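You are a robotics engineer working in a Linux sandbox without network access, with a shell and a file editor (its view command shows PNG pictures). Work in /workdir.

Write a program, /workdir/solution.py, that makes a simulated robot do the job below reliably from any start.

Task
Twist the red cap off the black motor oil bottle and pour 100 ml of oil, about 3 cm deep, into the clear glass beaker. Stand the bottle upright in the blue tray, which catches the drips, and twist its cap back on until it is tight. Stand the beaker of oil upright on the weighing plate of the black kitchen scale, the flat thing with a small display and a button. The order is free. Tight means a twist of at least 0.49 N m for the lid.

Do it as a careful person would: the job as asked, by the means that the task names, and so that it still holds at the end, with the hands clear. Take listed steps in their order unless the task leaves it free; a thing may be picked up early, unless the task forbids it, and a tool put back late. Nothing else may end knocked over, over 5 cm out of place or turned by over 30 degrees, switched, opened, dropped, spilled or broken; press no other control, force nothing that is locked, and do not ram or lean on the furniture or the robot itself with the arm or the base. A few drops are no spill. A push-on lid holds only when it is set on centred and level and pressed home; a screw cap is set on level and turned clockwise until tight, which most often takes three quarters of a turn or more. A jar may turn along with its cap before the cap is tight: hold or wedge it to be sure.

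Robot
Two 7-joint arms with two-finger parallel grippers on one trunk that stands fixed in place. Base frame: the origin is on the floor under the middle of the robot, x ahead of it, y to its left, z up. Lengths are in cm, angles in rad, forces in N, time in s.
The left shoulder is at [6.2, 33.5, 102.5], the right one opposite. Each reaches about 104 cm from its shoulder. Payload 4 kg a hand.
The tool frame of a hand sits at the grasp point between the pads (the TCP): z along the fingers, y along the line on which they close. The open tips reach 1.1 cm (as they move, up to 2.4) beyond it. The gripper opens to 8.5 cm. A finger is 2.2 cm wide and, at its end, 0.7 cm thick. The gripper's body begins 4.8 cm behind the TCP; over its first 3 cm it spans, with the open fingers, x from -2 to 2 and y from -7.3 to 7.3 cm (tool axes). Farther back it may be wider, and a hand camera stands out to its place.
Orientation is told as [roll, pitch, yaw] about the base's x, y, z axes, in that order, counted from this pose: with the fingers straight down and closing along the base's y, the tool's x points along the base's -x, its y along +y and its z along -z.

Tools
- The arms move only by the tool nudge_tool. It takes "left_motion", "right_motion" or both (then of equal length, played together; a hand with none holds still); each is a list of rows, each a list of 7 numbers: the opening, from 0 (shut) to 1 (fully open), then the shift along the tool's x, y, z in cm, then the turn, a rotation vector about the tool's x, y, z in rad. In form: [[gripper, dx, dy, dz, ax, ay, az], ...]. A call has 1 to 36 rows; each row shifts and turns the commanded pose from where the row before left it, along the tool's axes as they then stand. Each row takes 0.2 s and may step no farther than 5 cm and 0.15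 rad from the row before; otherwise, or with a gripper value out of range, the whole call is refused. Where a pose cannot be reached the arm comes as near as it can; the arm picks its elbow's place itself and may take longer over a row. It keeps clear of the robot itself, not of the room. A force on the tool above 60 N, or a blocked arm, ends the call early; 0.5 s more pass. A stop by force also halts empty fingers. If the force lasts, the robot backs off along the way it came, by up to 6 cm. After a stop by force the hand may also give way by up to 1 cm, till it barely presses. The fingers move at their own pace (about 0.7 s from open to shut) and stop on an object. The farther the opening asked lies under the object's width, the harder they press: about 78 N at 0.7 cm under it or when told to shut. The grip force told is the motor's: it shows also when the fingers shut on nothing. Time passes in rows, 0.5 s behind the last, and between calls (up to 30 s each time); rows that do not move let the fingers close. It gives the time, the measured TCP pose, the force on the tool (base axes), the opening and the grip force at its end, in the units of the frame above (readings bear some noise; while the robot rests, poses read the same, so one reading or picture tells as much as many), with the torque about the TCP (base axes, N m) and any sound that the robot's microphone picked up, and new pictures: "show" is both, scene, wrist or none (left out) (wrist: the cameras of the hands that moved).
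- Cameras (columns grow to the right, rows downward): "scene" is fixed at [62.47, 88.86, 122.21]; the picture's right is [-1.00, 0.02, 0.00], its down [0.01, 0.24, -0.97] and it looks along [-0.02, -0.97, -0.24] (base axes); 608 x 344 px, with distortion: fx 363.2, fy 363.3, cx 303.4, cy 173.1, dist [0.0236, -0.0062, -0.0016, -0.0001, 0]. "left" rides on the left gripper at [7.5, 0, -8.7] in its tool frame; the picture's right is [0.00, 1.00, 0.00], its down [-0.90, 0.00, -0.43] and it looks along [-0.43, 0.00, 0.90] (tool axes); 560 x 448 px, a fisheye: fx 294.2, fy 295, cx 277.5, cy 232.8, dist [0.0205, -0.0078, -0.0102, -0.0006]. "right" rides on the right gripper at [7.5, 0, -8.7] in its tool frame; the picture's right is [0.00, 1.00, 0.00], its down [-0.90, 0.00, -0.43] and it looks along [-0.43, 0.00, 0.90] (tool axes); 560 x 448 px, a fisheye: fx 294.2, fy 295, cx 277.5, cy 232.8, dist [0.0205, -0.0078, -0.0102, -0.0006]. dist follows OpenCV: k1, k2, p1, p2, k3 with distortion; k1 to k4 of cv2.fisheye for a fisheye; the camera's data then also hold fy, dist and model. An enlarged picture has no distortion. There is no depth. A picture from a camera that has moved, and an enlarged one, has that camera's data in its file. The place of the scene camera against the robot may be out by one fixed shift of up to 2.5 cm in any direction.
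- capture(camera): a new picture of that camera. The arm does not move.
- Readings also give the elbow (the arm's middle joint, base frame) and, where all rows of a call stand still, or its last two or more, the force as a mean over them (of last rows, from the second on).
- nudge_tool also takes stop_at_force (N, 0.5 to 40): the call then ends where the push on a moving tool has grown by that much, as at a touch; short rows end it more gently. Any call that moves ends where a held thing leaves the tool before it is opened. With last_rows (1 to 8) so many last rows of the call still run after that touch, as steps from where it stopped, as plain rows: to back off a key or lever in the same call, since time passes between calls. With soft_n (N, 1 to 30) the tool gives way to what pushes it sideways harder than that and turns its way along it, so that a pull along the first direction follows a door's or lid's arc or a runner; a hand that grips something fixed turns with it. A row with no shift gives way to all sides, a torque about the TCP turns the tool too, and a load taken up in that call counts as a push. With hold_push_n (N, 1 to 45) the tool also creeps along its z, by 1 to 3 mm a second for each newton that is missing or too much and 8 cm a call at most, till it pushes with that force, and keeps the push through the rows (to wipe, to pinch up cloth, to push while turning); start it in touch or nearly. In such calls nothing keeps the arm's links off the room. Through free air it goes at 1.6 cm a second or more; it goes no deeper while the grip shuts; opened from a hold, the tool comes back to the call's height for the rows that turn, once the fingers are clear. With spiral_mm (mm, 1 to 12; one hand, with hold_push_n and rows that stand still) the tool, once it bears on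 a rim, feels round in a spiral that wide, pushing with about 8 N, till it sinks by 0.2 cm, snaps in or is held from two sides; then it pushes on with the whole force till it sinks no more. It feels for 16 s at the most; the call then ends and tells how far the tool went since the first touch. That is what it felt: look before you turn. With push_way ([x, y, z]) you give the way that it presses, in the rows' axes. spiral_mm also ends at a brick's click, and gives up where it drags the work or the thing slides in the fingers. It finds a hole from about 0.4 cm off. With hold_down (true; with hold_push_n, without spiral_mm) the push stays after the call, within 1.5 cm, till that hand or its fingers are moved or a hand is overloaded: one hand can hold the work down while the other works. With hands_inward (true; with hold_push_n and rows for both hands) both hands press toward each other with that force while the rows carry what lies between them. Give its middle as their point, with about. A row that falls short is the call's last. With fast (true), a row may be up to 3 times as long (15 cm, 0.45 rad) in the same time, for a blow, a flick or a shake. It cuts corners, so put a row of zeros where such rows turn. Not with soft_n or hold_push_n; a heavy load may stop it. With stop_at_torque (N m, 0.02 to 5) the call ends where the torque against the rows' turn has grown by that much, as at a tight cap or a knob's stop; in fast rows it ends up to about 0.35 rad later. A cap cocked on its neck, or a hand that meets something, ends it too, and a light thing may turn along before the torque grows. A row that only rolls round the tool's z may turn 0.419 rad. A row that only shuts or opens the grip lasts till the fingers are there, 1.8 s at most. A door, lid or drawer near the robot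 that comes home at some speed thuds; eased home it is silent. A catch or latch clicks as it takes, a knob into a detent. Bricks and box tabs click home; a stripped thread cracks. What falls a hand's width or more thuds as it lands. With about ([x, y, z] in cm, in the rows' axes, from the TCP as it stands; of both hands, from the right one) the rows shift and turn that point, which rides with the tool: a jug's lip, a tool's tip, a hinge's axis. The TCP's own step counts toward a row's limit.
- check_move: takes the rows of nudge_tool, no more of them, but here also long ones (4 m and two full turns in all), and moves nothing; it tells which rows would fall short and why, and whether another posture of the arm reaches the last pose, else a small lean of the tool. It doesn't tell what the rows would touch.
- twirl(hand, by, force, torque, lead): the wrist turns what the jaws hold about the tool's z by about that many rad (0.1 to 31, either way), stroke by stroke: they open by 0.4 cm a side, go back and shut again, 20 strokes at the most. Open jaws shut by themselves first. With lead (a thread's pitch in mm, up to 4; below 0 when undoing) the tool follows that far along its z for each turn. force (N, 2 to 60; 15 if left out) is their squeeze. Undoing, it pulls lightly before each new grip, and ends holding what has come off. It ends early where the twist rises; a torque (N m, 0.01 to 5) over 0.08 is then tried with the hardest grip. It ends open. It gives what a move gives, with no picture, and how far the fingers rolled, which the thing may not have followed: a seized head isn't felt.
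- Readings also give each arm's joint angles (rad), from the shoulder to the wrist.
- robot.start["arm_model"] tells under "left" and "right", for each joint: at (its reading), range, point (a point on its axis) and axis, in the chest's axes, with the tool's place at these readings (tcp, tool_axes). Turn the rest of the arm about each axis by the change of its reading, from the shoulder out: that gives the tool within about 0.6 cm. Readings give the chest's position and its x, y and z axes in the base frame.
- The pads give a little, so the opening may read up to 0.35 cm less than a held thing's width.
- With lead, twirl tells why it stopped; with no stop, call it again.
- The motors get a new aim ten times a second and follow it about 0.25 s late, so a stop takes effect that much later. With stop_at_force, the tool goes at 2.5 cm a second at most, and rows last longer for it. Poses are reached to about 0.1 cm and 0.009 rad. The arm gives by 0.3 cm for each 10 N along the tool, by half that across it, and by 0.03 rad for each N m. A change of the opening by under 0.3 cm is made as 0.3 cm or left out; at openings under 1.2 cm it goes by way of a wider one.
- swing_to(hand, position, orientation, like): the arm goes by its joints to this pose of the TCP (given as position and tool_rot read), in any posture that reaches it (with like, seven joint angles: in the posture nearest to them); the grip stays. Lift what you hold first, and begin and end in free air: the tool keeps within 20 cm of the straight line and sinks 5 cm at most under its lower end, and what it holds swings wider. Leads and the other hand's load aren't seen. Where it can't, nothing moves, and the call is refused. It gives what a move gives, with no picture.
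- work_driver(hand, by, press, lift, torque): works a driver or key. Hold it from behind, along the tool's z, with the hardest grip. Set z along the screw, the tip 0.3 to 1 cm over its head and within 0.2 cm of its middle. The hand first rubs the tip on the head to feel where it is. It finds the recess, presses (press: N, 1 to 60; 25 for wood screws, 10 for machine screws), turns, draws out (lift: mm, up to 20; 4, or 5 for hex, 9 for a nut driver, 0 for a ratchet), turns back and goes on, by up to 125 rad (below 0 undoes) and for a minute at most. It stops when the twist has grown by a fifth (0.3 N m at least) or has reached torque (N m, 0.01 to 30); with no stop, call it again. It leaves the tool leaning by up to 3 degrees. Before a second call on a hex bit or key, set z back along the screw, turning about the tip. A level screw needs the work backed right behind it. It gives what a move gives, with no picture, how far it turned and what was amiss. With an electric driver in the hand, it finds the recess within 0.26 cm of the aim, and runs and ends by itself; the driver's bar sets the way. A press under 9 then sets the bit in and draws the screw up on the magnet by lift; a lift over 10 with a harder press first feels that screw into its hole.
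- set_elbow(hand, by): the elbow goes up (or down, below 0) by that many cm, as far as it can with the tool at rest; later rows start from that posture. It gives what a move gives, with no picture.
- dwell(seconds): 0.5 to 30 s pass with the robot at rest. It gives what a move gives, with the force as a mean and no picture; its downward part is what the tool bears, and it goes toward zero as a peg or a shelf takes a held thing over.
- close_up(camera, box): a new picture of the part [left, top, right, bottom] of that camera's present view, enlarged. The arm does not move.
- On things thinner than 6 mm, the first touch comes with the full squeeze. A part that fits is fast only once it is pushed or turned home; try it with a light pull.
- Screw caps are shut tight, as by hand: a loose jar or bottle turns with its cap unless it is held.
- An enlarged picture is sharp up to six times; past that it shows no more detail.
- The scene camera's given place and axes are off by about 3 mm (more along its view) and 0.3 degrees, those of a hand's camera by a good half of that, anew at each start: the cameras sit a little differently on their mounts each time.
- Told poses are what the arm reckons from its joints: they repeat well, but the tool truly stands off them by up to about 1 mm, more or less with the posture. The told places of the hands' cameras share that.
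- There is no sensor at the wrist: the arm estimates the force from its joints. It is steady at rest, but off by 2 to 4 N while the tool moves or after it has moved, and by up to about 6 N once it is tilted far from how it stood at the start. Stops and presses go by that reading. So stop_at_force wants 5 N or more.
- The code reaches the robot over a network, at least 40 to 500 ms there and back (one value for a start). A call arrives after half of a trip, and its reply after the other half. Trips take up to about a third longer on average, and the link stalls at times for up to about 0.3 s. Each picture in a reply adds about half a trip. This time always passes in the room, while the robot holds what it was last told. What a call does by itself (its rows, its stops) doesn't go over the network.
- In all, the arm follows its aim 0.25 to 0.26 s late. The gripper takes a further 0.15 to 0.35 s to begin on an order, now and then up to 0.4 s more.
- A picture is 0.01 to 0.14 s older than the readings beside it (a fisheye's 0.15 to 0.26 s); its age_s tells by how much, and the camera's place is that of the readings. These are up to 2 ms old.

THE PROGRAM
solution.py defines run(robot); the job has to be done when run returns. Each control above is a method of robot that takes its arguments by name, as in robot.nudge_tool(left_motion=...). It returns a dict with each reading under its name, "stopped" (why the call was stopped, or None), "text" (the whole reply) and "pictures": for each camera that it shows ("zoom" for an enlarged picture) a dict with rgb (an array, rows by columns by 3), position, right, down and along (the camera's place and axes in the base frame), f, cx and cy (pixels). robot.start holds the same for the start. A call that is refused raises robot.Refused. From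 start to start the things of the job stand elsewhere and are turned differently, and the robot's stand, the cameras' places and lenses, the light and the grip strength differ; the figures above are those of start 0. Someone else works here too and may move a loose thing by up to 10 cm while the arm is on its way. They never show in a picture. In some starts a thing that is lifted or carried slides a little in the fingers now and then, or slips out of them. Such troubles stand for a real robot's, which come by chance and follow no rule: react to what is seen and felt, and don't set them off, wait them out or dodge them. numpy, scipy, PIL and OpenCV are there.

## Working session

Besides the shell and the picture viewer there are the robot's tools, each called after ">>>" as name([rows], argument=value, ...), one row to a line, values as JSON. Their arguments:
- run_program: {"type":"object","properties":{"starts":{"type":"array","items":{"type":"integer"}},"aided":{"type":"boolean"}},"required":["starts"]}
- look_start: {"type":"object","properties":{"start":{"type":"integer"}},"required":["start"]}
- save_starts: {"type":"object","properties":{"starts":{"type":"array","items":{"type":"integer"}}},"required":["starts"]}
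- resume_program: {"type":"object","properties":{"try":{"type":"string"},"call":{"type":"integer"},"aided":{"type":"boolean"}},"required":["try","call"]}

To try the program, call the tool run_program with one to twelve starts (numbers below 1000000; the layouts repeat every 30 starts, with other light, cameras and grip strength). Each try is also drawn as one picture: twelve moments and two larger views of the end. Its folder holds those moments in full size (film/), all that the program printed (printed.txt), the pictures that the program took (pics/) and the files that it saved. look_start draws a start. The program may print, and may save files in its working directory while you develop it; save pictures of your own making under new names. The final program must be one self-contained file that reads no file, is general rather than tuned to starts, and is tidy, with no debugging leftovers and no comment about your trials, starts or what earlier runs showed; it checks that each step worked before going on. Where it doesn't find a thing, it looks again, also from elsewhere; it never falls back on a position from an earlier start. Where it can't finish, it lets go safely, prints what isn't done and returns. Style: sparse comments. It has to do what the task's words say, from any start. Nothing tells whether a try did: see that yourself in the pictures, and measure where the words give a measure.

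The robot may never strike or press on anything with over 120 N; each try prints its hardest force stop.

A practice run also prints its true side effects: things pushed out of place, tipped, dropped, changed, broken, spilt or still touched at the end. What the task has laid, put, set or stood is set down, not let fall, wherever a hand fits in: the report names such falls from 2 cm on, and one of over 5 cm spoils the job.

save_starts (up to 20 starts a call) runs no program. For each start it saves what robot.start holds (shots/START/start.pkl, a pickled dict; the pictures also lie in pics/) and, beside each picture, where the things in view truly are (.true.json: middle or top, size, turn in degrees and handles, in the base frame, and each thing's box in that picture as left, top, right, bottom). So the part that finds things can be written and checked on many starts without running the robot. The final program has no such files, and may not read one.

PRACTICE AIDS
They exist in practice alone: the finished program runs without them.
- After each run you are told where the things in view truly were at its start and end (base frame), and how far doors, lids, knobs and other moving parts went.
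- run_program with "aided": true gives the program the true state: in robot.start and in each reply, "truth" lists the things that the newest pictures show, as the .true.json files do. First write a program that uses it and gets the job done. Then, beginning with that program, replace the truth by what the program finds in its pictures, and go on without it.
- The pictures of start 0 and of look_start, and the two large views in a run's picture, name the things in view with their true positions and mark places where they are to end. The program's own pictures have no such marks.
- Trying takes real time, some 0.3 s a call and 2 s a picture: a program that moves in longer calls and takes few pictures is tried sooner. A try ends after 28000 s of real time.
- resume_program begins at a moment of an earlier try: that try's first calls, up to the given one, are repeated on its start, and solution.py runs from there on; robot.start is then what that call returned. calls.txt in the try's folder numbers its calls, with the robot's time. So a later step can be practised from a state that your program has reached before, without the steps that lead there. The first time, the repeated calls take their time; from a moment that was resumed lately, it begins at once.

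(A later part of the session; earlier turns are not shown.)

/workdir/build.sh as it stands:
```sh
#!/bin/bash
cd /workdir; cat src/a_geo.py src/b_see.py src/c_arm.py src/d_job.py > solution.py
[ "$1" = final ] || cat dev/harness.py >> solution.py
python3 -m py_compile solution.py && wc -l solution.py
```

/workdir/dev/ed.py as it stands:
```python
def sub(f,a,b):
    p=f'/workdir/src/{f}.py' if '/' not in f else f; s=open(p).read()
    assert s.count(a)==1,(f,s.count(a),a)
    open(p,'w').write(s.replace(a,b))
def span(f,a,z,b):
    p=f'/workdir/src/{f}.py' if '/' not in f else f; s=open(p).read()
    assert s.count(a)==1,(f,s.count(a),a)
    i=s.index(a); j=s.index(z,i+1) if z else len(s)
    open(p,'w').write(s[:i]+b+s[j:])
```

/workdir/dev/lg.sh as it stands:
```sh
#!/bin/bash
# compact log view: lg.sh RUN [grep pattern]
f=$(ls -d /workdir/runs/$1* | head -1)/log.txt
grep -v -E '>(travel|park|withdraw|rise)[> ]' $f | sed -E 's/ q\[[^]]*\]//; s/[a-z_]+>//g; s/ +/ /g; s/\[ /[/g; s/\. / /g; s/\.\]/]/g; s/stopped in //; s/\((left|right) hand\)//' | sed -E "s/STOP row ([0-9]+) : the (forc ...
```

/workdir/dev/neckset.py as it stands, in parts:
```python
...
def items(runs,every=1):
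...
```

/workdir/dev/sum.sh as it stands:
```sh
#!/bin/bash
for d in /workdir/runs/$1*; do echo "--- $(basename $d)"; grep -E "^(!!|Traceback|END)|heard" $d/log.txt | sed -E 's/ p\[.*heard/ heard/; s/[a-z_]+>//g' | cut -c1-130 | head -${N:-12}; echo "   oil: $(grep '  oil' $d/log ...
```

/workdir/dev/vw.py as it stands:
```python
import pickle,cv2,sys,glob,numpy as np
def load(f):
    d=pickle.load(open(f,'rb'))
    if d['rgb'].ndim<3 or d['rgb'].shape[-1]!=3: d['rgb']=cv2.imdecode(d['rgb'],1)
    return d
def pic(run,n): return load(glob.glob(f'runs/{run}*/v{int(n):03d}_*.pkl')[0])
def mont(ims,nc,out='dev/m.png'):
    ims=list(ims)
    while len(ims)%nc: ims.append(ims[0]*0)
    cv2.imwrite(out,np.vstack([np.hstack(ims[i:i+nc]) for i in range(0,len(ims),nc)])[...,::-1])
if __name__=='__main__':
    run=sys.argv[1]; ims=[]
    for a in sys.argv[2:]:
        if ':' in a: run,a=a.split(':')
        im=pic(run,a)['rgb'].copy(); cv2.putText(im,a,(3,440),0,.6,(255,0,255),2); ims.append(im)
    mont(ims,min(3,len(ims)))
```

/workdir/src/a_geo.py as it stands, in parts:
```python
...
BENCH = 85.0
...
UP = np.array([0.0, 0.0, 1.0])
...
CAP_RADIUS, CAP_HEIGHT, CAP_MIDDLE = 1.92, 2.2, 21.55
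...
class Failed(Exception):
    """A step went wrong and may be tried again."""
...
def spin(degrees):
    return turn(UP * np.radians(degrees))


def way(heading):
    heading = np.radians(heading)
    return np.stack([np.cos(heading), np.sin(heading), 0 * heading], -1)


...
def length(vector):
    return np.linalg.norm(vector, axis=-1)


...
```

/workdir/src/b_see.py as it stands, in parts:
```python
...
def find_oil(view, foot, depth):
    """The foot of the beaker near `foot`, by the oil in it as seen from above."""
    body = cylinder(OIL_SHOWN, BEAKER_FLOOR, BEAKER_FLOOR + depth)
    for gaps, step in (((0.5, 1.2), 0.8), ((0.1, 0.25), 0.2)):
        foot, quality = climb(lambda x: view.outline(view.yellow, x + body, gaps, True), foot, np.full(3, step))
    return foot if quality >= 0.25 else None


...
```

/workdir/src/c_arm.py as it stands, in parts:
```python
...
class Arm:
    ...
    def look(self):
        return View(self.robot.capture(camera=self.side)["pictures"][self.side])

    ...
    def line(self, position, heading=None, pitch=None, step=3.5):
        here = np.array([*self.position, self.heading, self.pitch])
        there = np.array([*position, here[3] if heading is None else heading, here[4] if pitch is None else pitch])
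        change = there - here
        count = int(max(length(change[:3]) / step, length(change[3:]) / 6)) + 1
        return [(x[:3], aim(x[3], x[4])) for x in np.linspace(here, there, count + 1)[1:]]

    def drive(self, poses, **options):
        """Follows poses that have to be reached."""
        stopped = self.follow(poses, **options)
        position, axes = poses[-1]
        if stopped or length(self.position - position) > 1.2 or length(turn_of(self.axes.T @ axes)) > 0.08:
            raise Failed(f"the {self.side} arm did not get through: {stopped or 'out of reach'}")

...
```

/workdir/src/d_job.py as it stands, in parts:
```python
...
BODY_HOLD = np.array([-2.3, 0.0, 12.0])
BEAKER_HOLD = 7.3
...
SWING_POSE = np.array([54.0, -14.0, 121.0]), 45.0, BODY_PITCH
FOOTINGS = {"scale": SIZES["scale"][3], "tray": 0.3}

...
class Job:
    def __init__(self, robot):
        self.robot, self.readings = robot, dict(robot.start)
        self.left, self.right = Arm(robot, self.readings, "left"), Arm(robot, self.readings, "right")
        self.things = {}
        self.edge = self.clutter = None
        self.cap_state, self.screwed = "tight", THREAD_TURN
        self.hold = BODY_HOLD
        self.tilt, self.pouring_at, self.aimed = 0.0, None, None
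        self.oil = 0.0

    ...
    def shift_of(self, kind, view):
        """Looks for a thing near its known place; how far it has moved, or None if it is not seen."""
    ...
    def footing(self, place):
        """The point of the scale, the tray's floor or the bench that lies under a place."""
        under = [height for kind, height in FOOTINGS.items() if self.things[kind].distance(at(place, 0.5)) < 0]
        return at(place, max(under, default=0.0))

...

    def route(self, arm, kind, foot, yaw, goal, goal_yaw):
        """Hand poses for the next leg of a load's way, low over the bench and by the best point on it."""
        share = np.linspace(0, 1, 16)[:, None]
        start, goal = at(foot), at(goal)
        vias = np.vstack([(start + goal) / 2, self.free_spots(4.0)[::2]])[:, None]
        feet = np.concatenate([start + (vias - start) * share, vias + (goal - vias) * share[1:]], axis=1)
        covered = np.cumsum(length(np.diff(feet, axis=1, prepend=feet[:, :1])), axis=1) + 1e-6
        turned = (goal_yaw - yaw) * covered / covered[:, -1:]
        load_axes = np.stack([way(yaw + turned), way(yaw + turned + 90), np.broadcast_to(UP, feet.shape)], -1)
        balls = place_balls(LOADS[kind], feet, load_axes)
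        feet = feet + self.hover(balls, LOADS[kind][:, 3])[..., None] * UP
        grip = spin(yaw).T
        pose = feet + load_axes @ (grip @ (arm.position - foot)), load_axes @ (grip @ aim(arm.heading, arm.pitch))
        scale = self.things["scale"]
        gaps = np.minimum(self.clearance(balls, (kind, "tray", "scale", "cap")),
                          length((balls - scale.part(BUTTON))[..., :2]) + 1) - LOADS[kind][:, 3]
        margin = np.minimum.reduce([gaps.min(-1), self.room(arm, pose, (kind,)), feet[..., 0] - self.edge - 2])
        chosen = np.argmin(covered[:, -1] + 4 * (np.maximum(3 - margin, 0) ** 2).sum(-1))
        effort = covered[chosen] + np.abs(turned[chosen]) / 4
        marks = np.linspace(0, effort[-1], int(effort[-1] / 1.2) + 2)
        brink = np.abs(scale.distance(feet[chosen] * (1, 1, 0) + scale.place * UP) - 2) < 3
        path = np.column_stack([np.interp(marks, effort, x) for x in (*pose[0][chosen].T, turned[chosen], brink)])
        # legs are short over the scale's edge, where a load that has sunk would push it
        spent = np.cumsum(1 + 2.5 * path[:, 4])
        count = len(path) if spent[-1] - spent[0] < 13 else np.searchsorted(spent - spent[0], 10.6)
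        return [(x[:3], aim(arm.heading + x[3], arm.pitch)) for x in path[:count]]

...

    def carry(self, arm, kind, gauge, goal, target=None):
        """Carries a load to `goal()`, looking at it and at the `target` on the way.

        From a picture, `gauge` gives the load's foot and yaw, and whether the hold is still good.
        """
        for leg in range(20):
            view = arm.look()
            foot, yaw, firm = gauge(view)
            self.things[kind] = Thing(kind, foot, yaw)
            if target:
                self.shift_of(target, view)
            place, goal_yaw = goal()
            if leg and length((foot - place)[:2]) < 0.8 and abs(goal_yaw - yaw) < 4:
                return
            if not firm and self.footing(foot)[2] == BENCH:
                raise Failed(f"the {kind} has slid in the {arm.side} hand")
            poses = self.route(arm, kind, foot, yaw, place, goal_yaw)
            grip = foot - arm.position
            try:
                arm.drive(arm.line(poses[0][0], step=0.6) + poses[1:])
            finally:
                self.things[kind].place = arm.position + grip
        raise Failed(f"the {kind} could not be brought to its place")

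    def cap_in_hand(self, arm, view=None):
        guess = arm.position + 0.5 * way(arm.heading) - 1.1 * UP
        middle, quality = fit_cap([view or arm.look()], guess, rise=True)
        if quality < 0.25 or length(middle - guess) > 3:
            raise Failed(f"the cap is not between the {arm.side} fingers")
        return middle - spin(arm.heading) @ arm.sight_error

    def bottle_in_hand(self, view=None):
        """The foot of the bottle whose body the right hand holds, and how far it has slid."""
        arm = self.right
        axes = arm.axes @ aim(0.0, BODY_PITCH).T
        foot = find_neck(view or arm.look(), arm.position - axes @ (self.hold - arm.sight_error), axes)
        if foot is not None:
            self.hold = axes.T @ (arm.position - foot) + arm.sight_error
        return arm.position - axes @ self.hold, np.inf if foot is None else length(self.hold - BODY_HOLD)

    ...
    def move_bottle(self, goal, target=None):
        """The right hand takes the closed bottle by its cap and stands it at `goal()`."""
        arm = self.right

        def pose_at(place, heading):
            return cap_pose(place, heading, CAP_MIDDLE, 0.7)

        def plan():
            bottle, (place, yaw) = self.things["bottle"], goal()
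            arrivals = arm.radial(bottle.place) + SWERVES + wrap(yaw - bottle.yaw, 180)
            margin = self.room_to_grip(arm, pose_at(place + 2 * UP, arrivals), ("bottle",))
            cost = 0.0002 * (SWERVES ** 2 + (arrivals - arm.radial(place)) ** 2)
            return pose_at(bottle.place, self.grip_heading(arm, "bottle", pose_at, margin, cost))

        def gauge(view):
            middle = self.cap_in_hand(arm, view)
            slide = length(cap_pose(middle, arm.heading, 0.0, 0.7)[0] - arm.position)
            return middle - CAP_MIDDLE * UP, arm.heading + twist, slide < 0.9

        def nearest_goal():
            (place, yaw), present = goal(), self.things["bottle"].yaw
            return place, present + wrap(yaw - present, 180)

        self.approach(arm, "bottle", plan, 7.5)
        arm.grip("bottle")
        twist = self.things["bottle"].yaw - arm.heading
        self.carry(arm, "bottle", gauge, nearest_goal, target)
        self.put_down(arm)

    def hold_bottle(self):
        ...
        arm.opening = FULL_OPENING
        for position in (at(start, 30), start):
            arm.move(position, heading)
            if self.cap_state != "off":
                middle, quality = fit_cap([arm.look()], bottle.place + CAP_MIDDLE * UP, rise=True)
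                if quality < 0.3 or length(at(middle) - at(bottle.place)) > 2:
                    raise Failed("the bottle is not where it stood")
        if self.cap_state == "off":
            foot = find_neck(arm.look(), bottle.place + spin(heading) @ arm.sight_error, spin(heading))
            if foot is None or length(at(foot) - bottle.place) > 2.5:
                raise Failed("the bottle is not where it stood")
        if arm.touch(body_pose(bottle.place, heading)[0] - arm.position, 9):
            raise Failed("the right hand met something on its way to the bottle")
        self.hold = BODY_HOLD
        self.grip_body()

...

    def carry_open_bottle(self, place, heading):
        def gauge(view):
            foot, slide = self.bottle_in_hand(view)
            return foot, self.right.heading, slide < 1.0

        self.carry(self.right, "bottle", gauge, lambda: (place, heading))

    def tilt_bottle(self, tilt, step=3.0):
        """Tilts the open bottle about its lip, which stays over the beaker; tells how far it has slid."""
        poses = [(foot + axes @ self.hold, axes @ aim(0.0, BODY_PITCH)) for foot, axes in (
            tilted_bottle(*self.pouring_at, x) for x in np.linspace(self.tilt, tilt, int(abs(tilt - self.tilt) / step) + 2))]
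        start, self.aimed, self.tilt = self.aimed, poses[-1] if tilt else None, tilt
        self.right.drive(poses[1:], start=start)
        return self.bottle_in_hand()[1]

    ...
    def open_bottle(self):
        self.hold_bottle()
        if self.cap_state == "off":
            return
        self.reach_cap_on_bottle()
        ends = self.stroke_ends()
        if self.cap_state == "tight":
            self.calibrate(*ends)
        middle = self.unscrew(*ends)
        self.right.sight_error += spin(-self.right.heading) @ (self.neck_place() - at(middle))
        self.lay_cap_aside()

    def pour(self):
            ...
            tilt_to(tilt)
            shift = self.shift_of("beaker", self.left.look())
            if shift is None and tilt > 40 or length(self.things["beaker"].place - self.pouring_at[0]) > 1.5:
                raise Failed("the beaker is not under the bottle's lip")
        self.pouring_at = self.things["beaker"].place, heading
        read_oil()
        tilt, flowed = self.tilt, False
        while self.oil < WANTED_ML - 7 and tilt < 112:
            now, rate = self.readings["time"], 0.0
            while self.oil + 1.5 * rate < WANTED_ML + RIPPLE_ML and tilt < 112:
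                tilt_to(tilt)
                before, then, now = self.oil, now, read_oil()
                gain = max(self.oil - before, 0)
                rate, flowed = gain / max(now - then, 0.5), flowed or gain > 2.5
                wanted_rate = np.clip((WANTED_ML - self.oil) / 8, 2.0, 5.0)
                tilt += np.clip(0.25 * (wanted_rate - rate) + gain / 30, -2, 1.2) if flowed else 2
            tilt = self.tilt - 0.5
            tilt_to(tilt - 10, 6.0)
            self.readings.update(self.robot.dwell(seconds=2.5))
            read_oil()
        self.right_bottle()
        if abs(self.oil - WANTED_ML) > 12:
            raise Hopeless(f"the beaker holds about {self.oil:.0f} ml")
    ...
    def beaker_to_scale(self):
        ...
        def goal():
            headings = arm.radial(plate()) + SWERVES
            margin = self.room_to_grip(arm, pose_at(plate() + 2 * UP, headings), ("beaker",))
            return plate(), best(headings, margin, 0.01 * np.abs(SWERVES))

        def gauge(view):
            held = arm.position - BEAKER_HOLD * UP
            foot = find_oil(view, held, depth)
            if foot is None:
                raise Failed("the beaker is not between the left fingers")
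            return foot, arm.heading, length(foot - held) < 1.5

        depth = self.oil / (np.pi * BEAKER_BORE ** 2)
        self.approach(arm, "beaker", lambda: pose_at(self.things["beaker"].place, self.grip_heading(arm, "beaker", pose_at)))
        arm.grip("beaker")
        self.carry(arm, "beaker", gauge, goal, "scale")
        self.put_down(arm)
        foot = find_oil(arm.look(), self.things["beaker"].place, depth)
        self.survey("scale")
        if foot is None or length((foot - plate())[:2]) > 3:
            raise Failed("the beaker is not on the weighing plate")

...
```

```bash
cd /workdir && for d in runs/027*; do echo -n "$(basename $d) "; grep -A1 -E "look right (open_bottle|bottle_to_tray).*carry" $d/log.txt | grep "cap_in_hand \[" | sed -E 's/.*err //' | sed -n '1p;$p' | tr '\n' ' '; echo; done; W=150 dev/lg.sh 027_start38 | sed -n '/== bottle_to_tray/,/FAILED/p' | head -20; python3 dev/vw.py 027_start38 288 12
```

```text
027_start30 [-0.01 -0.06  0.51] [0.58 0.17 0.36] 
027_start31 [-0.03  0.03  0.25] [0.47 0.27 0.25] 
027_start32 [ 0.23  0.04 -0.36] [ 0.23 -0.01 -0.18] 
027_start33 [-0.03 -0.09  0.27] [0.14 0.65 0.27] 
027_start34 [0.14 0.   0.4 ] [ 0.56 -0.02  0.37] 
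027_start35 [ 0.07  0.04 -0.08] [ 0.41  0.01 -0.08] 
027_start36 [ 0.2   0.23 -0.03] [0.17 0.47 0.06] 
027_start37 [ 0.23 -0.3  -0.03] [0.59 0.08 0.19] 
027_start38 [-0.05  0.01  0.44] [0.18 0.53 0.46] 
027_start39 [ 0.18  0.01 -0.29] [-0.03  0.19 -0.34] 
== bottle_to_tray after call 273
#279 look left survey
#280 look right survey
 find bottle [61.01 6.22] yaw 7 err [0.01 0.12] -0.5
 find tray [63.65 -32.44] yaw 87 err [-0.05 -0.24] -0.1
 find beaker [58.3 18.45] yaw 0 err [-0.1 -0.05]
#281 check reaches every row is in reach
#284 look right approach
 find bottle [60.93 6.04] yaw 7 err [-0.07 -0.06] 0.2
#285 t=351.7 R move n1 p[56.55 6.76 113.05] w7.56 F[-1 0 -0] T[-0.24 -0.21 -0.15]
#286 t=357.1 R touch n24 p[60.5 6.04 107.3 ] w7.56 F[-4 -1 -1] T[-0.09 -0.6 -0.02]
#287 t=359.4 R open n1 p[60.49 6.14 107.34] w3.88 F[-3 1 -1] T[-0.08 -0.53 -0.03]
#288 look right carry cap tool[0 0.05 0.91] tilt 0 yaw 18.0
 cap_in_hand [61.69 5.92 107.04] err [0.69 -0.08 0.44]
 find tray [63.65 -32.44] yaw 87 err [-0.05 -0.24] -0.1
!! FAILED the bottle has slid in the right hand
== bottle_to_tray after call 292
#295 look left survey
#296 look right survey
 find bottle [61 6.2] yaw 7 err [-0 0.1] -0.5
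```

View /workdir/dev/m.png

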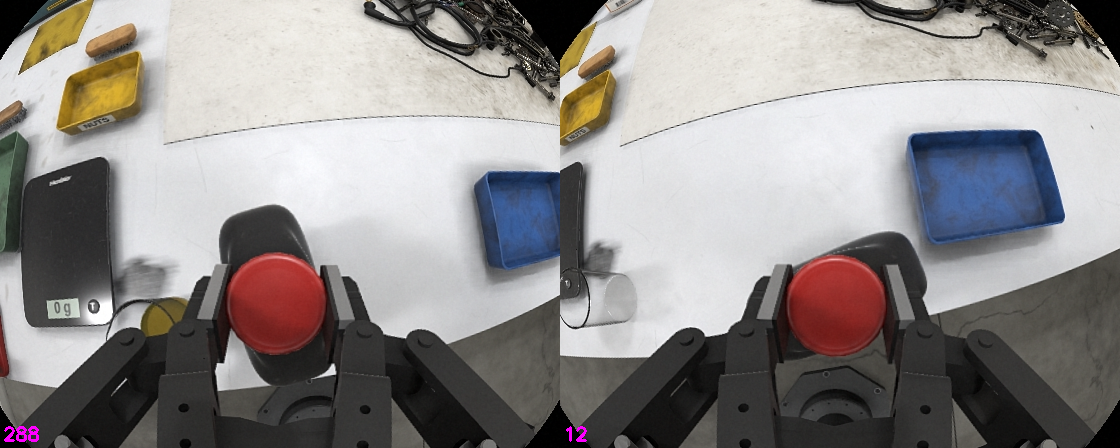

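```bash
cd /workdir && python3 - <<'E'
import sys; sys.path.insert(0,'dev')
from ed import *
span('d_job','    def carry(self, arm','    def cap_in_hand','''    def carry(self, arm, kind, locate, goal, target=None):
        """Carries a load to the place and yaw that `goal` gives, looking at it and at the `target` on the way.

        From a picture, `locate` gives the load's foot.
        """
        load = self.things[kind]
        twist = load.yaw - arm.heading
        for leg in range(20):
            view = arm.look()
            foot = locate(view)
            grip = spin(-arm.heading) @ (foot - arm.position)
            if not leg:
                first_grip, error = grip, (foot - load.place) * UP
            load.place, load.yaw = foot - error, arm.heading + twist
            if target:
                self.shift_of(target, view)
            place, yaw = goal()
            if leg and length((foot - place)[:2]) < 0.8 and abs(yaw - load.yaw) < 4:
                return
            if length(grip - first_grip) > SLIDES[kind] and self.footing(foot)[2] == BENCH:
                raise Failed(f"the {kind} has slid in the {arm.side} hand")
            poses = self.route(arm, load, place, yaw)
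            try:
                arm.drive(arm.line(poses[0][0], step=0.6) + poses[1:])
            finally:
                load.place, load.yaw = arm.position + spin(arm.heading) @ grip - error, arm.heading + twist
        raise Failed(f"the {kind} could not be brought to its place")

''')
sub('d_job','''    def route(self, arm, kind, foot, yaw, goal, goal_yaw):''','''    def route(self, arm, load, goal, goal_yaw):''')
sub('d_job','''        share = np.linspace(0, 1, 16)[:, None]
''','''        kind, foot, yaw = load.kind, load.place, load.yaw
        share = np.linspace(0, 1, 16)[:, None]
''')
sub('d_job','''FOOTINGS =''','''SLIDES = {"bottle": 0.75, "beaker": 1.1}  # beyond these a load is gripped afresh
FOOTINGS =''')
span('d_job','''        def gauge(view):
            middle = self.cap_in_hand(arm, view)''','        def nearest_goal','')
sub('d_job','''        twist = self.things["bottle"].yaw - arm.heading
        self.carry(arm, "bottle", gauge, nearest_goal, target)''','''        self.carry(arm, "bottle", lambda view: self.cap_in_hand(arm, view) - CAP_MIDDLE * UP, nearest_goal, target)''')
span('d_job','    def carry_open_bottle(self','    def tilt_bottle','''    def carry_open_bottle(self, place, heading):
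        def locate(view):
            foot, slide = self.bottle_in_hand(view)
            if slide == np.inf:
                raise Failed("the bottle's neck is not where the right hand should have it")
            return foot

        self.things["bottle"].yaw = self.right.heading
        self.carry(self.right, "bottle", locate, lambda: (place, heading))

''')
span('d_job','''        def gauge(view):
            held =''','        depth = self.oil','''        def locate(view):
            foot = find_oil(view, arm.position - BEAKER_HOLD * UP, depth)
            if foot is None:
                raise Failed("the beaker is not between the left fingers")
            return foot

''')
sub('d_job','''        self.carry(arm, "beaker", gauge, goal, "scale")''','''        self.things["beaker"].yaw = arm.heading
        self.carry(arm, "beaker", locate, goal, "scale")''')
sub('d_job','(self.hold - arm.sight_error)','(self.hold - self.neck_error)')
sub('d_job','(arm.position - foot) + arm.sight_error','(arm.position - foot) + self.neck_error')
sub('d_job','spin(heading) @ arm.sight_error, spin','spin(heading) @ self.neck_error, spin')
sub('d_job','self.right.sight_error += spin(','self.neck_error += spin(')
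sub('d_job','''        self.hold = BODY_HOLD
        self.tilt''','''        self.hold, self.neck_error = BODY_HOLD, np.zeros(3)
        self.tilt''')
sub('d_job','''            now, rate = self.readings["time"], 0.0
            while self.oil + 1.5 * rate <''','''            now, coming = self.readings["time"], 0.0
            while self.oil + coming <''')
sub('d_job','''                wanted_rate = np.clip(''','''                coming = 0.7 * gain + 0.5 * rate
                wanted_rate = np.clip(''')
E
./build.sh; for r in 025_start15 025_start14 027_start34 027_start32; do grep -E "pour>tilt_to>tilt_bottle" runs/$r/log.txt | grep -o "t=[0-9.]*" | tail -4 | tr '\n' ' '; echo; done
```

```text
1500 solution.py
t=263.8 t=266.3 t=268.9 t=271.7 
t=202.7 t=203.8 t=205.0 t=206.4 
t=256.2 t=258.5 t=260.9 t=264.3 
t=215.1 t=216.3 t=217.5 t=218.9 
```

>>> run_program(starts=[38,40,41,42,43,44,45,46,47,48,49], aided=true)

```text
start 38: the program ran to its end; ended at 436 s after 331 calls; force stops 0; side effects: none; picture: runs/028_start38/film.png
truly, at the start (base frame, cm): motor oil bottle middle [55.1, -11.5, 96.1], turned -77.0 degrees; lab beaker middle [58.4, 18.5, 89.7], turned -92.0 degrees; bolt tray top [63.7, -32.2, 85.2], turned 87.0 degrees; kitchen scale pan top [72.0, 34.0, 86.8], turned -90.0 degrees; lid middle [55.1, -11.5, 106.5], turned -77.0 degrees; kitchen scale tare button middle [61.6, 28.5, 86.9], slid to -0.0 (shut 0.0, open 0.2)
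truly, at the end (base frame, cm): motor oil bottle middle [64.2, -32.0, 96.5], turned 89.0 degrees; lab beaker middle [71.8, 34.2, 91.5], turned -75.0 degrees; bolt tray top [63.7, -32.2, 85.2], turned 87.0 degrees; kitchen scale pan top [72.0, 34.0, 86.8], turned -90.0 degrees; lid middle [64.2, -32.0, 106.9], turned 90.0 degrees
truly, parts that move: kitchen scale tare button slides from 0 (shut) to 2 (open) mm: -0 at the start, -0 to -0 on the way, -0 at the end; vice jaw slides from 0 (shut) to 80 (open) mm: 0 at the start, 0 to 0 on the way, 0 at the end; vice screw bar turns from 0 (shut) to 200 (open) degrees: 0 at the start, 0 to 0 on the way, 0 at the end

start 40: the program ran to its end; ended at 422 s after 336 calls; force stops 0; side effects: none; picture: runs/028_start40/film.png
truly, at the start (base frame, cm): motor oil bottle middle [59.3, -15.0, 96.1], turned 114.0 degrees; lab beaker middle [61.8, 15.1, 89.7], turned 119.0 degrees; bolt tray top [48.0, -34.8, 85.2], turned 74.0 degrees; kitchen scale pan top [59.0, 34.0, 86.8], turned -90.0 degrees; lid middle [59.3, -15.0, 106.5], turned 114.0 degrees; kitchen scale tare button middle [48.6, 28.5, 86.9], slid to -0.0 (shut 0.0, open 0.2); blue bolt tray middle [48.0, -34.8, 87.0], turned 74.0 degrees; kitchen scale middle [57.2, 34.0, 85.9], turned -90.0 degrees
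truly, at the end (base frame, cm): motor oil bottle middle [47.9, -34.9, 96.5], turned -104.0 degrees; lab beaker middle [59.4, 34.0, 91.5], turned 137.0 degrees; kitchen scale pan top [59.0, 34.0, 86.8], turned -90.0 degrees; lid middle [47.9, -34.9, 106.9], turned -113.0 degrees; kitchen scale tare button middle [48.6, 28.5, 86.9], slid to -0.0 (shut 0.0, open 0.2)
truly, parts that move: kitchen scale tare button slides from 0 (shut) to 2 (open) mm: -0 at the start, -0 to -0 on the way, -0 at the end; vice jaw slides from 0 (shut) to 80 (open) mm: 0 at the start, 0 to 0 on the way, 0 at the end; vice screw bar turns from 0 (shut) to 200 (open) degrees: 0 at the start, 0 to 0 on the way, 0 at the end

start 41: the program ran to its end; ended at 426 s after 347 calls; force stops 0; side effects: none; picture: runs/028_start41/film.png
truly, at the start (base frame, cm): motor oil bottle middle [50.4, -5.7, 96.1], turned -96.0 degrees; lab beaker middle [48.9, 23.3, 89.7], turned -93.0 degrees; bolt tray top [62.1, -41.8, 85.2], turned 150.0 degrees; kitchen scale pan top [67.5, 29.0, 86.8], turned -90.0 degrees; lid middle [50.4, -5.7, 106.5], turned -96.0 degrees; kitchen scale tare button middle [57.1, 23.5, 86.9], slid to -0.0 (shut 0.0, open 0.2)
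truly, at the end (base frame, cm): motor oil bottle middle [61.9, -41.5, 96.5], turned 150.0 degrees; lab beaker middle [67.4, 29.4, 91.5], turned -108.0 degrees; bolt tray top [62.1, -41.8, 85.2], turned 150.0 degrees; kitchen scale pan top [67.5, 29.0, 86.8], turned -90.0 degrees; lid middle [61.9, -41.5, 106.9], turned 139.0 degrees
truly, parts that move: kitchen scale tare button slides from 0 (shut) to 2 (open) mm: -0 at the start, -0 to -0 on the way, -0 at the end; vice jaw slides from 0 (shut) to 80 (open) mm: 0 at the start, 0 to 0 on the way, 0 at the end; vice screw bar turns from 0 (shut) to 200 (open) degrees: 0 at the start, 0 to 0 on the way, 0 at the end

start 42: the program ran to its end; ended at 590 s after 379 calls; force stops 0; side effects: none; picture: runs/028_start42/film.png
truly, at the start (base frame, cm): motor oil bottle middle [61.9, -14.1, 96.1], turned -25.0 degrees; lab beaker middle [66.0, 11.6, 89.7], turned 23.0 degrees; bolt tray top [53.7, -32.9, 85.2], turned -66.0 degrees; kitchen scale pan top [73.8, 29.0, 86.8], turned -90.0 degrees; lid middle [61.9, -14.1, 106.5], turned -25.0 degrees; kitchen scale tare button middle [63.4, 23.5, 86.9], slid to -0.0 (shut 0.0, open 0.2)
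truly, at the end (base frame, cm): motor oil bottle middle [53.8, -32.8, 96.5], turned 115.0 degrees; lab beaker middle [73.9, 29.2, 91.5], turned 45.0 degrees; kitchen scale pan top [73.8, 29.0, 86.8], turned -90.0 degrees; lid middle [53.8, -32.8, 106.9], turned 88.0 degrees
truly, parts that move: kitchen scale tare button slides from 0 (shut) to 2 (open) mm: -0 at the start, -0 to -0 on the way, -0 at the end; vice jaw slides from 0 (shut) to 80 (open) mm: 0 at the start, 0 to 0 on the way, 0 at the end; vice screw bar turns from 0 (shut) to 200 (open) degrees: 0 at the start, 0 to 0 on the way, 0 at the end

start 43: the program ran to its end; ended at 479 s after 337 calls; force stops 0; side effects: none; picture: runs/028_start43/film.png
truly, at the start (base frame, cm): motor oil bottle middle [66.2, -12.6, 96.1], turned -14.0 degrees; lab beaker middle [65.4, 2.6, 89.7], turned -92.0 degrees; bolt tray top [55.7, -43.1, 85.2], turned 144.0 degrees; kitchen scale pan top [64.6, 29.0, 86.8], turned -90.0 degrees; lid middle [66.2, -12.6, 106.5], turned -14.0 degrees; kitchen scale tare button middle [54.2, 23.5, 86.9], slid to -0.0 (shut 0.0, open 0.2)
truly, at the end (base frame, cm): motor oil bottle middle [56.0, -42.9, 96.5], turned 145.0 degrees; lab beaker middle [64.5, 29.3, 91.5], turned -68.0 degrees; bolt tray top [55.7, -43.1, 85.2], turned 144.0 degrees; kitchen scale pan top [64.6, 29.0, 86.8], turned -90.0 degrees; lid middle [56.0, -42.9, 106.9], turned 125.0 degrees
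truly, parts that move: kitchen scale tare button slides from 0 (shut) to 2 (open) mm: -0 at the start, -0 to -0 on the way, -0 at the end; vice jaw slides from 0 (shut) to 80 (open) mm: 0 at the start, 0 to 0 on the way, 0 at the end; vice screw bar turns from 0 (shut) to 200 (open) degrees: 0 at the start, 0 to 0 on the way, 0 at the end

start 44: the program ran to its end; ended at 426 s after 366 calls; force stops 0; side effects: none; picture: runs/028_start44/film.png
truly, at the start (base frame, cm): motor oil bottle middle [66.0, -18.2, 96.1], turned 175.0 degrees; lab beaker middle [48.5, 13.2, 89.7], turned 27.0 degrees; bolt tray top [52.4, -45.5, 85.2], turned 91.0 degrees; kitchen scale pan top [71.8, 29.0, 86.8], turned -90.0 degrees; lid middle [66.0, -18.2, 106.5], turned 174.0 degrees; blue bolt tray middle [52.4, -45.5, 87.0], turned 91.0 degrees; kitchen scale tare button middle [61.4, 23.5, 86.9], slid to -0.0 (shut 0.0, open 0.2)
truly, at the end (base frame, cm): motor oil bottle middle [52.4, -45.3, 96.5], turned -90.0 degrees; lab beaker middle [71.6, 28.9, 91.5], turned 48.0 degrees; bolt tray top [52.4, -45.5, 85.2], turned 91.0 degrees; kitchen scale pan top [71.8, 29.0, 86.8], turned -90.0 degrees; lid middle [52.4, -45.3, 106.9], turned -51.0 degrees
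truly, parts that move: kitchen scale tare button slides from 0 (shut) to 2 (open) mm: -0 at the start, -0 to -0 on the way, -0 at the end; vice jaw slides from 0 (shut) to 80 (open) mm: 0 at the start, 0 to 0 on the way, 0 at the end; vice screw bar turns from 0 (shut) to 200 (open) degrees: 0 at the start, 0 to 0 on the way, 0 at the end

start 45: the program ran to its end; ended at 439 s after 335 calls; force stops 0; side effects: none; picture: runs/028_start45/film.png
truly, at the start (base frame, cm): motor oil bottle middle [62.9, -10.8, 96.1], turned 101.0 degrees; lab beaker middle [63.3, 9.2, 89.7], turned 70.0 degrees; bolt tray top [56.7, -40.3, 85.2], turned -83.0 degrees; kitchen scale pan top [76.8, 24.0, 86.8], turned -90.0 degrees; lid middle [62.9, -10.8, 106.5], turned 101.0 degrees; blue bolt tray middle [56.7, -40.3, 87.0], turned -83.0 degrees; kitchen scale tare button middle [66.4, 18.5, 86.9], slid to -0.0 (shut 0.0, open 0.2)
truly, at the end (base frame, cm): motor oil bottle middle [56.6, -40.2, 96.5], turned 99.0 degrees; lab beaker middle [76.8, 24.0, 91.5], turned 85.0 degrees; kitchen scale pan top [76.8, 24.0, 86.8], turned -90.0 degrees; lid middle [56.6, -40.2, 106.9], turned 109.0 degrees
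truly, parts that move: kitchen scale tare button slides from 0 (shut) to 2 (open) mm: -0 at the start, -0 to -0 on the way, -0 at the end; vice jaw slides from 0 (shut) to 80 (open) mm: 0 at the start, 0 to 0 on the way, 0 at the end; vice screw bar turns from 0 (shut) to 200 (open) degrees: 0 at the start, 0 to 0 on the way, 0 at the end

start 46: the program ran to its end; ended at 511 s after 322 calls; force stops 0; side effects: none; picture: runs/028_start46/film.png
truly, at the start (base frame, cm): motor oil bottle middle [68.7, -5.6, 96.1], turned 112.0 degrees; lab beaker middle [65.1, 9.0, 89.7], turned 146.0 degrees; bolt tray top [56.5, -40.9, 85.2], turned 138.0 degrees; kitchen scale pan top [69.1, 29.0, 86.8], turned -90.0 degrees; lid middle [68.7, -5.6, 106.5], turned 112.0 degrees; kitchen scale tare button middle [58.7, 23.5, 86.9], slid to -0.0 (shut 0.0, open 0.2)
truly, at the end (base frame, cm): motor oil bottle middle [56.3, -40.9, 96.5], turned 141.0 degrees; lab beaker middle [68.7, 29.1, 91.5], turned 165.0 degrees; bolt tray top [56.5, -40.9, 85.2], turned 138.0 degrees; kitchen scale pan top [69.1, 29.0, 86.8], turned -90.0 degrees; lid middle [56.3, -40.9, 106.9], turned 110.0 degrees
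truly, parts that move: kitchen scale tare button slides from 0 (shut) to 2 (open) mm: -0 at the start, -0 to -0 on the way, -0 at the end; vice jaw slides from 0 (shut) to 80 (open) mm: 0 at the start, 0 to 0 on the way, 0 at the end; vice screw bar turns from 0 (shut) to 200 (open) degrees: 0 at the start, 0 to 0 on the way, 0 at the end

start 47: the program ran to its end; ended at 488 s after 338 calls; force stops 0; side effects: none; picture: runs/028_start47/film.png
truly, at the start (base frame, cm): motor oil bottle middle [56.4, 1.8, 96.1], turned -20.0 degrees; lab beaker middle [62.7, 12.6, 89.7], turned 8.0 degrees; bolt tray top [53.5, -36.5, 85.2], turned 78.0 degrees; kitchen scale pan top [73.7, 34.0, 86.8], turned -90.0 degrees; lid middle [56.4, 1.8, 106.5], turned -20.0 degrees; kitchen scale tare button middle [63.3, 28.5, 86.9], slid to -0.0 (shut 0.0, open 0.2)
truly, at the end (base frame, cm): motor oil bottle middle [53.4, -36.5, 96.5], turned 78.0 degrees; lab beaker middle [73.3, 34.2, 91.5], turned 29.0 degrees; kitchen scale pan top [73.7, 34.0, 86.8], turned -90.0 degrees; lid middle [53.4, -36.5, 106.9], turned 98.0 degrees
truly, parts that move: kitchen scale tare button slides from 0 (shut) to 2 (open) mm: -0 at the start, -0 to -0 on the way, -0 at the end; vice jaw slides from 0 (shut) to 80 (open) mm: 0 at the start, 0 to 0 on the way, 0 at the end; vice screw bar turns from 0 (shut) to 200 (open) degrees: 0 at the start, 0 to 0 on the way, 0 at the end

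start 48: the program ran to its end; ended at 393 s after 339 calls; force stops 0; side effects: none; picture: runs/028_start48/film.png
truly, at the start (base frame, cm): motor oil bottle middle [69.4, -1.5, 96.1], turned -156.0 degrees; lab beaker middle [55.8, 14.3, 89.7], turned 34.0 degrees; bolt tray top [58.6, -23.5, 85.2], turned 59.0 degrees; kitchen scale pan top [65.5, 34.0, 86.8], turned -90.0 degrees; lid middle [69.4, -1.5, 106.5], turned -156.0 degrees; kitchen scale tare button middle [55.1, 28.5, 86.9], slid to -0.0 (shut 0.0, open 0.2); blue bolt tray middle [58.6, -23.5, 87.0], turned 59.0 degrees
truly, at the end (base frame, cm): motor oil bottle middle [58.9, -23.4, 96.5], turned -120.0 degrees; lab beaker middle [65.1, 34.0, 91.5], turned 56.0 degrees; bolt tray top [58.6, -23.5, 85.2], turned 59.0 degrees; kitchen scale pan top [65.5, 34.0, 86.8], turned -90.0 degrees; lid middle [58.9, -23.4, 106.9], turned -126.0 degrees
truly, parts that move: kitchen scale tare button slides from 0 (shut) to 2 (open) mm: -0 at the start, -0 to -0 on the way, -0 at the end; vice jaw slides from 0 (shut) to 80 (open) mm: 0 at the start, 0 to 0 on the way, 0 at the end; vice screw bar turns from 0 (shut) to 200 (open) degrees: 0 at the start, 0 to 0 on the way, 0 at the end

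start 49: the program ran to its end; ended at 529 s after 307 calls; force stops 0; side effects: none; picture: runs/028_start49/film.png
truly, at the start (base frame, cm): motor oil bottle middle [57.1, -0.7, 96.1], turned -27.0 degrees; lab beaker middle [59.8, 16.7, 89.7], turned 132.0 degrees; bolt tray top [68.8, -46.6, 85.2], turned 106.0 degrees; kitchen scale pan top [81.8, 31.1, 86.8], turned -90.0 degrees; lid middle [57.1, -0.7, 106.5], turned -27.0 degrees
truly, at the end (base frame, cm): motor oil bottle middle [68.7, -46.8, 96.5], turned -77.0 degrees; lab beaker middle [81.2, 31.1, 91.5], turned 147.0 degrees; bolt tray top [68.8, -46.6, 85.2], turned 106.0 degrees; kitchen scale pan top [81.8, 31.1, 86.8], turned -90.0 degrees; lid middle [68.7, -46.8, 106.9], turned -81.0 degrees
truly, parts that move: kitchen scale tare button slides from 0 (shut) to 2 (open) mm: -0 at the start, -0 to -0 on the way, -0 at the end; vice jaw slides from 0 (shut) to 80 (open) mm: 0 at the start, 0 to 0 on the way, 0 at the end; vice screw bar turns from 0 (shut) to 200 (open) degrees: 0 at the start, 0 to 0 on the way, 0 at the end
```

```bash
cd /workdir; dev/sum.sh 028
```

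```text
--- 028_start38
END
   oil: 37 52 54 54 60 69 79 84 84 86 87 90 93 95 100 99 
--- 028_start40
END
   oil: 10 31 39 39 38 44 54 60 68 75 81 83 84 86 88 91 93 95 100 99 
--- 028_start41
END
   oil: 36 51 54 56 58 63 73 82 84 84 85 86 88 91 94 97 99 101 104 100 
--- 028_start42
!! FAILED the beaker has slid in the left hand
!! FAILED the beaker has slid in the left hand
END
   oil: 17 33 40 50 64 79 85 88 91 95 98 106 105 
--- 028_start43
END
   oil: 21 29 30 40 55 67 75 80 83 87 91 94 100 99 
--- 028_start44
END
   oil: 19 34 36 29 38 44 50 54 59 66 77 82 82 84 85 86 88 91 94 97 99 102 98 
--- 028_start45
END
   oil: 34 51 53 54 63 72 81 88 89 91 93 96 101 100 
--- 028_start46
END
   oil: 18 32 45 55 66 78 86 91 93 98 103 100 
--- 028_start47
END
   oil: 16 33 38 43 53 68 77 84 87 89 93 97 100 104 102 
--- 028_start48
END
   oil: 23 42 43 43 43 51 63 72 72 70 75 82 85 87 88 89 88 93 96 98 101 98 
--- 028_start49
END
   oil: 25 38 45 61 77 87 93 98 102 99 
```

```bash
cd /workdir && python3 - <<'E'
import sys,glob,re; sys.path.insert(0,'/workdir/dev')
import numpy as np
from vw import load
L={}
for dd in sorted(glob.glob('runs/019*')+glob.glob('runs/02[1-8]*')):
    fs=sorted(glob.glob(dd+'/v00[0-9]_*.pkl'))[:2]
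    if not fs: continue
    T={}
    for f in fs:
        for t in load(f)['truth']: T[t['name']]=t.get('centre',t.get('top'))[:2]
    s=int(dd.split('start')[1]); L.setdefault(s%30,[]).append((s,np.array([T.get(n) for n in('motor oil bottle','lab beaker','bolt tray','kitchen scale pan')]).ravel()))
for k,v in sorted(L.items()):
    A=np.array([x[1] for x in v]); print(k,[x[0] for x in v],round(float(np.ptp(A,axis=0).max()),1),end=' | ')
E
echo; W=140 dev/lg.sh 028_start42 | sed -n '/== beaker_to_scale/,$p' | grep -E "look left carry|FAILED|==|L carry|STOP" | head -40
```

```text
0 [0, 30] 0.0 | 1 [1, 1, 31] 0.0 | 2 [2, 2, 2, 32] 0.0 | 3 [3, 3, 3, 33] 0.0 | 4 [4, 4, 4, 34] 0.0 | 5 [5, 35] 0.0 | 6 [6, 36] 0.0 | 7 [7, 37] 0.0 | 8 [8, 38, 38] 0.0 | 9 [9, 39] 0.0 | 10 [10, 40] 0.0 | 11 [11, 41] 0.0 | 12 [12, 42] 0.0 | 13 [13, 43] 0.0 | 14 [14, 44] 0.0 | 15 [15, 45] 0.0 | 16 [16, 46] 0.0 | 17 [17, 47] 0.0 | 18 [18, 48] 0.0 | 19 [19, 49] 0.0 | 
== beaker_to_scale after call 310
#320 look left carry beaker tool[-1.7 0.1 2.07] tilt 0 yaw 23.0
#321 t=495.3 L carry n7 p[68.18 16.02 95.26] w6.83 F[1 -0 0] T[-0.03 0.23 0.07]
#322 look left carry beaker tool[-3.11 0.18 4.24] tilt 0 yaw 30.0
!! FAILED the beaker has slid in the left hand
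#324 t=499.4 L touch n7 p[68.21 14.01 95.07] w6.83 F[0 -1 2] T[0.19 0.35 0.16] STOP 5 force
== beaker_to_scale after call 327
#340 look left carry beaker tool[-1.69 0.1 2 ] tilt 0 yaw 30.0
#341 t=530.2 L carry n6 p[69.48 17.17 95.44] w6.87 F[-1 -4 3] T[-0.1 0.3 0.24]
#342 look left carry beaker tool[-3.36 0.16 4.53] tilt 1 yaw 33.0
!! FAILED the beaker has slid in the left hand
#344 t=534.4 L touch n7 p[69.55 14.47 95.38] w6.87 F[0 -0 0] T[-0.06 0.14 0.18] STOP 5 force
== beaker_to_scale after call 347
#360 look left carry beaker tool[-1.62 0.18 2.03] tilt 0 yaw 32.0
#361 t=564.1 L carry n6 p[70.37 17.21 95.18] w6.87 F[0 -0 -2] T[0.03 0.13 0.18]
#362 look left carry beaker tool[-1.59 0.13 2.04] tilt 1 yaw 35.0
#363 t=566.6 L carry n4 p[71.21 19.96 95.16] w6.87 F[2 -0 -2] T[0.06 0.31 0.1 ]
#364 look left carry beaker tool[-1.63 0.1 1.98] tilt 0 yaw 37.0
#365 t=569.4 L carry n6 p[72.56 24.67 95.43] w6.87 F[-0 -1 -2] T[-0.13 0.04 0.06]
#366 look left carry beaker tool[-1.58 0.09 1.98] tilt 0 yaw 41.0
#367 t=572.3 L carry n6 p[73.99 29.32 95.62] w6.87 F[1 -1 -1] T[0.03 0.22 0.31]
#368 look left carry beaker tool[-1.51 0.13 2.02] tilt 0 yaw 45.0
#369 t=575.6 L touch n9 p[74.05 29.35 94.09] w6.87 F[0 0 2] T[-0.03 0.29 0.17] STOP 9 force
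== clear_hands after call 377
```

```bash
cd /workdir && ls && wc -l src/*.py dev/*.py && cat build.sh
```

```text
__pycache__
build.sh
dev
pics
runs
shots
solution.py
src
start0
   143 src/a_geo.py
   282 src/b_see.py
   182 src/c_arm.py
   778 src/d_job.py
    53 dev/cal.py
    54 dev/cal2.py
    66 dev/cal3.py
    14 dev/cal4.py
    25 dev/cal5.py
    20 dev/disp.py
    20 dev/e1.py
    43 dev/e10.py
    29 dev/e11.py
     8 dev/e12.py
    47 dev/e2.py
    26 dev/e3.py
    18 dev/e4.py
    19 dev/e5.py
    11 dev/e6.py
    46 dev/e7.py
    12 dev/e8.py
    22 dev/e9.py
     9 dev/ed.py
   115 dev/harness.py
   120 dev/lib0.py
    15 dev/lv.py
    11 dev/mont.py
    20 dev/neckset.py
    14 dev/ortho.py
    14 dev/ov.py
    14 dev/plan.py
    12 dev/pourlib.py
    15 dev/prof.py
    16 dev/reach.py
    21 dev/summ.py
    22 dev/t1.py
    13 dev/t2.py
    11 dev/t3.py
    21 dev/t4.py
    23 dev/t5.py
    12 dev/tcap.py
    13 dev/tneck.py
    16 dev/tneck2.py
    23 dev/toil.py
    27 dev/tp.py
    12 dev/trim.py
    16 dev/vw.py
  2523 total
#!/bin/bash
cd /workdir; cat src/a_geo.py src/b_see.py src/c_arm.py src/d_job.py > solution.py
[ "$1" = final ] || cat dev/harness.py >> solution.py
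python3 -m py_compile solution.py && wc -l solution.py
```

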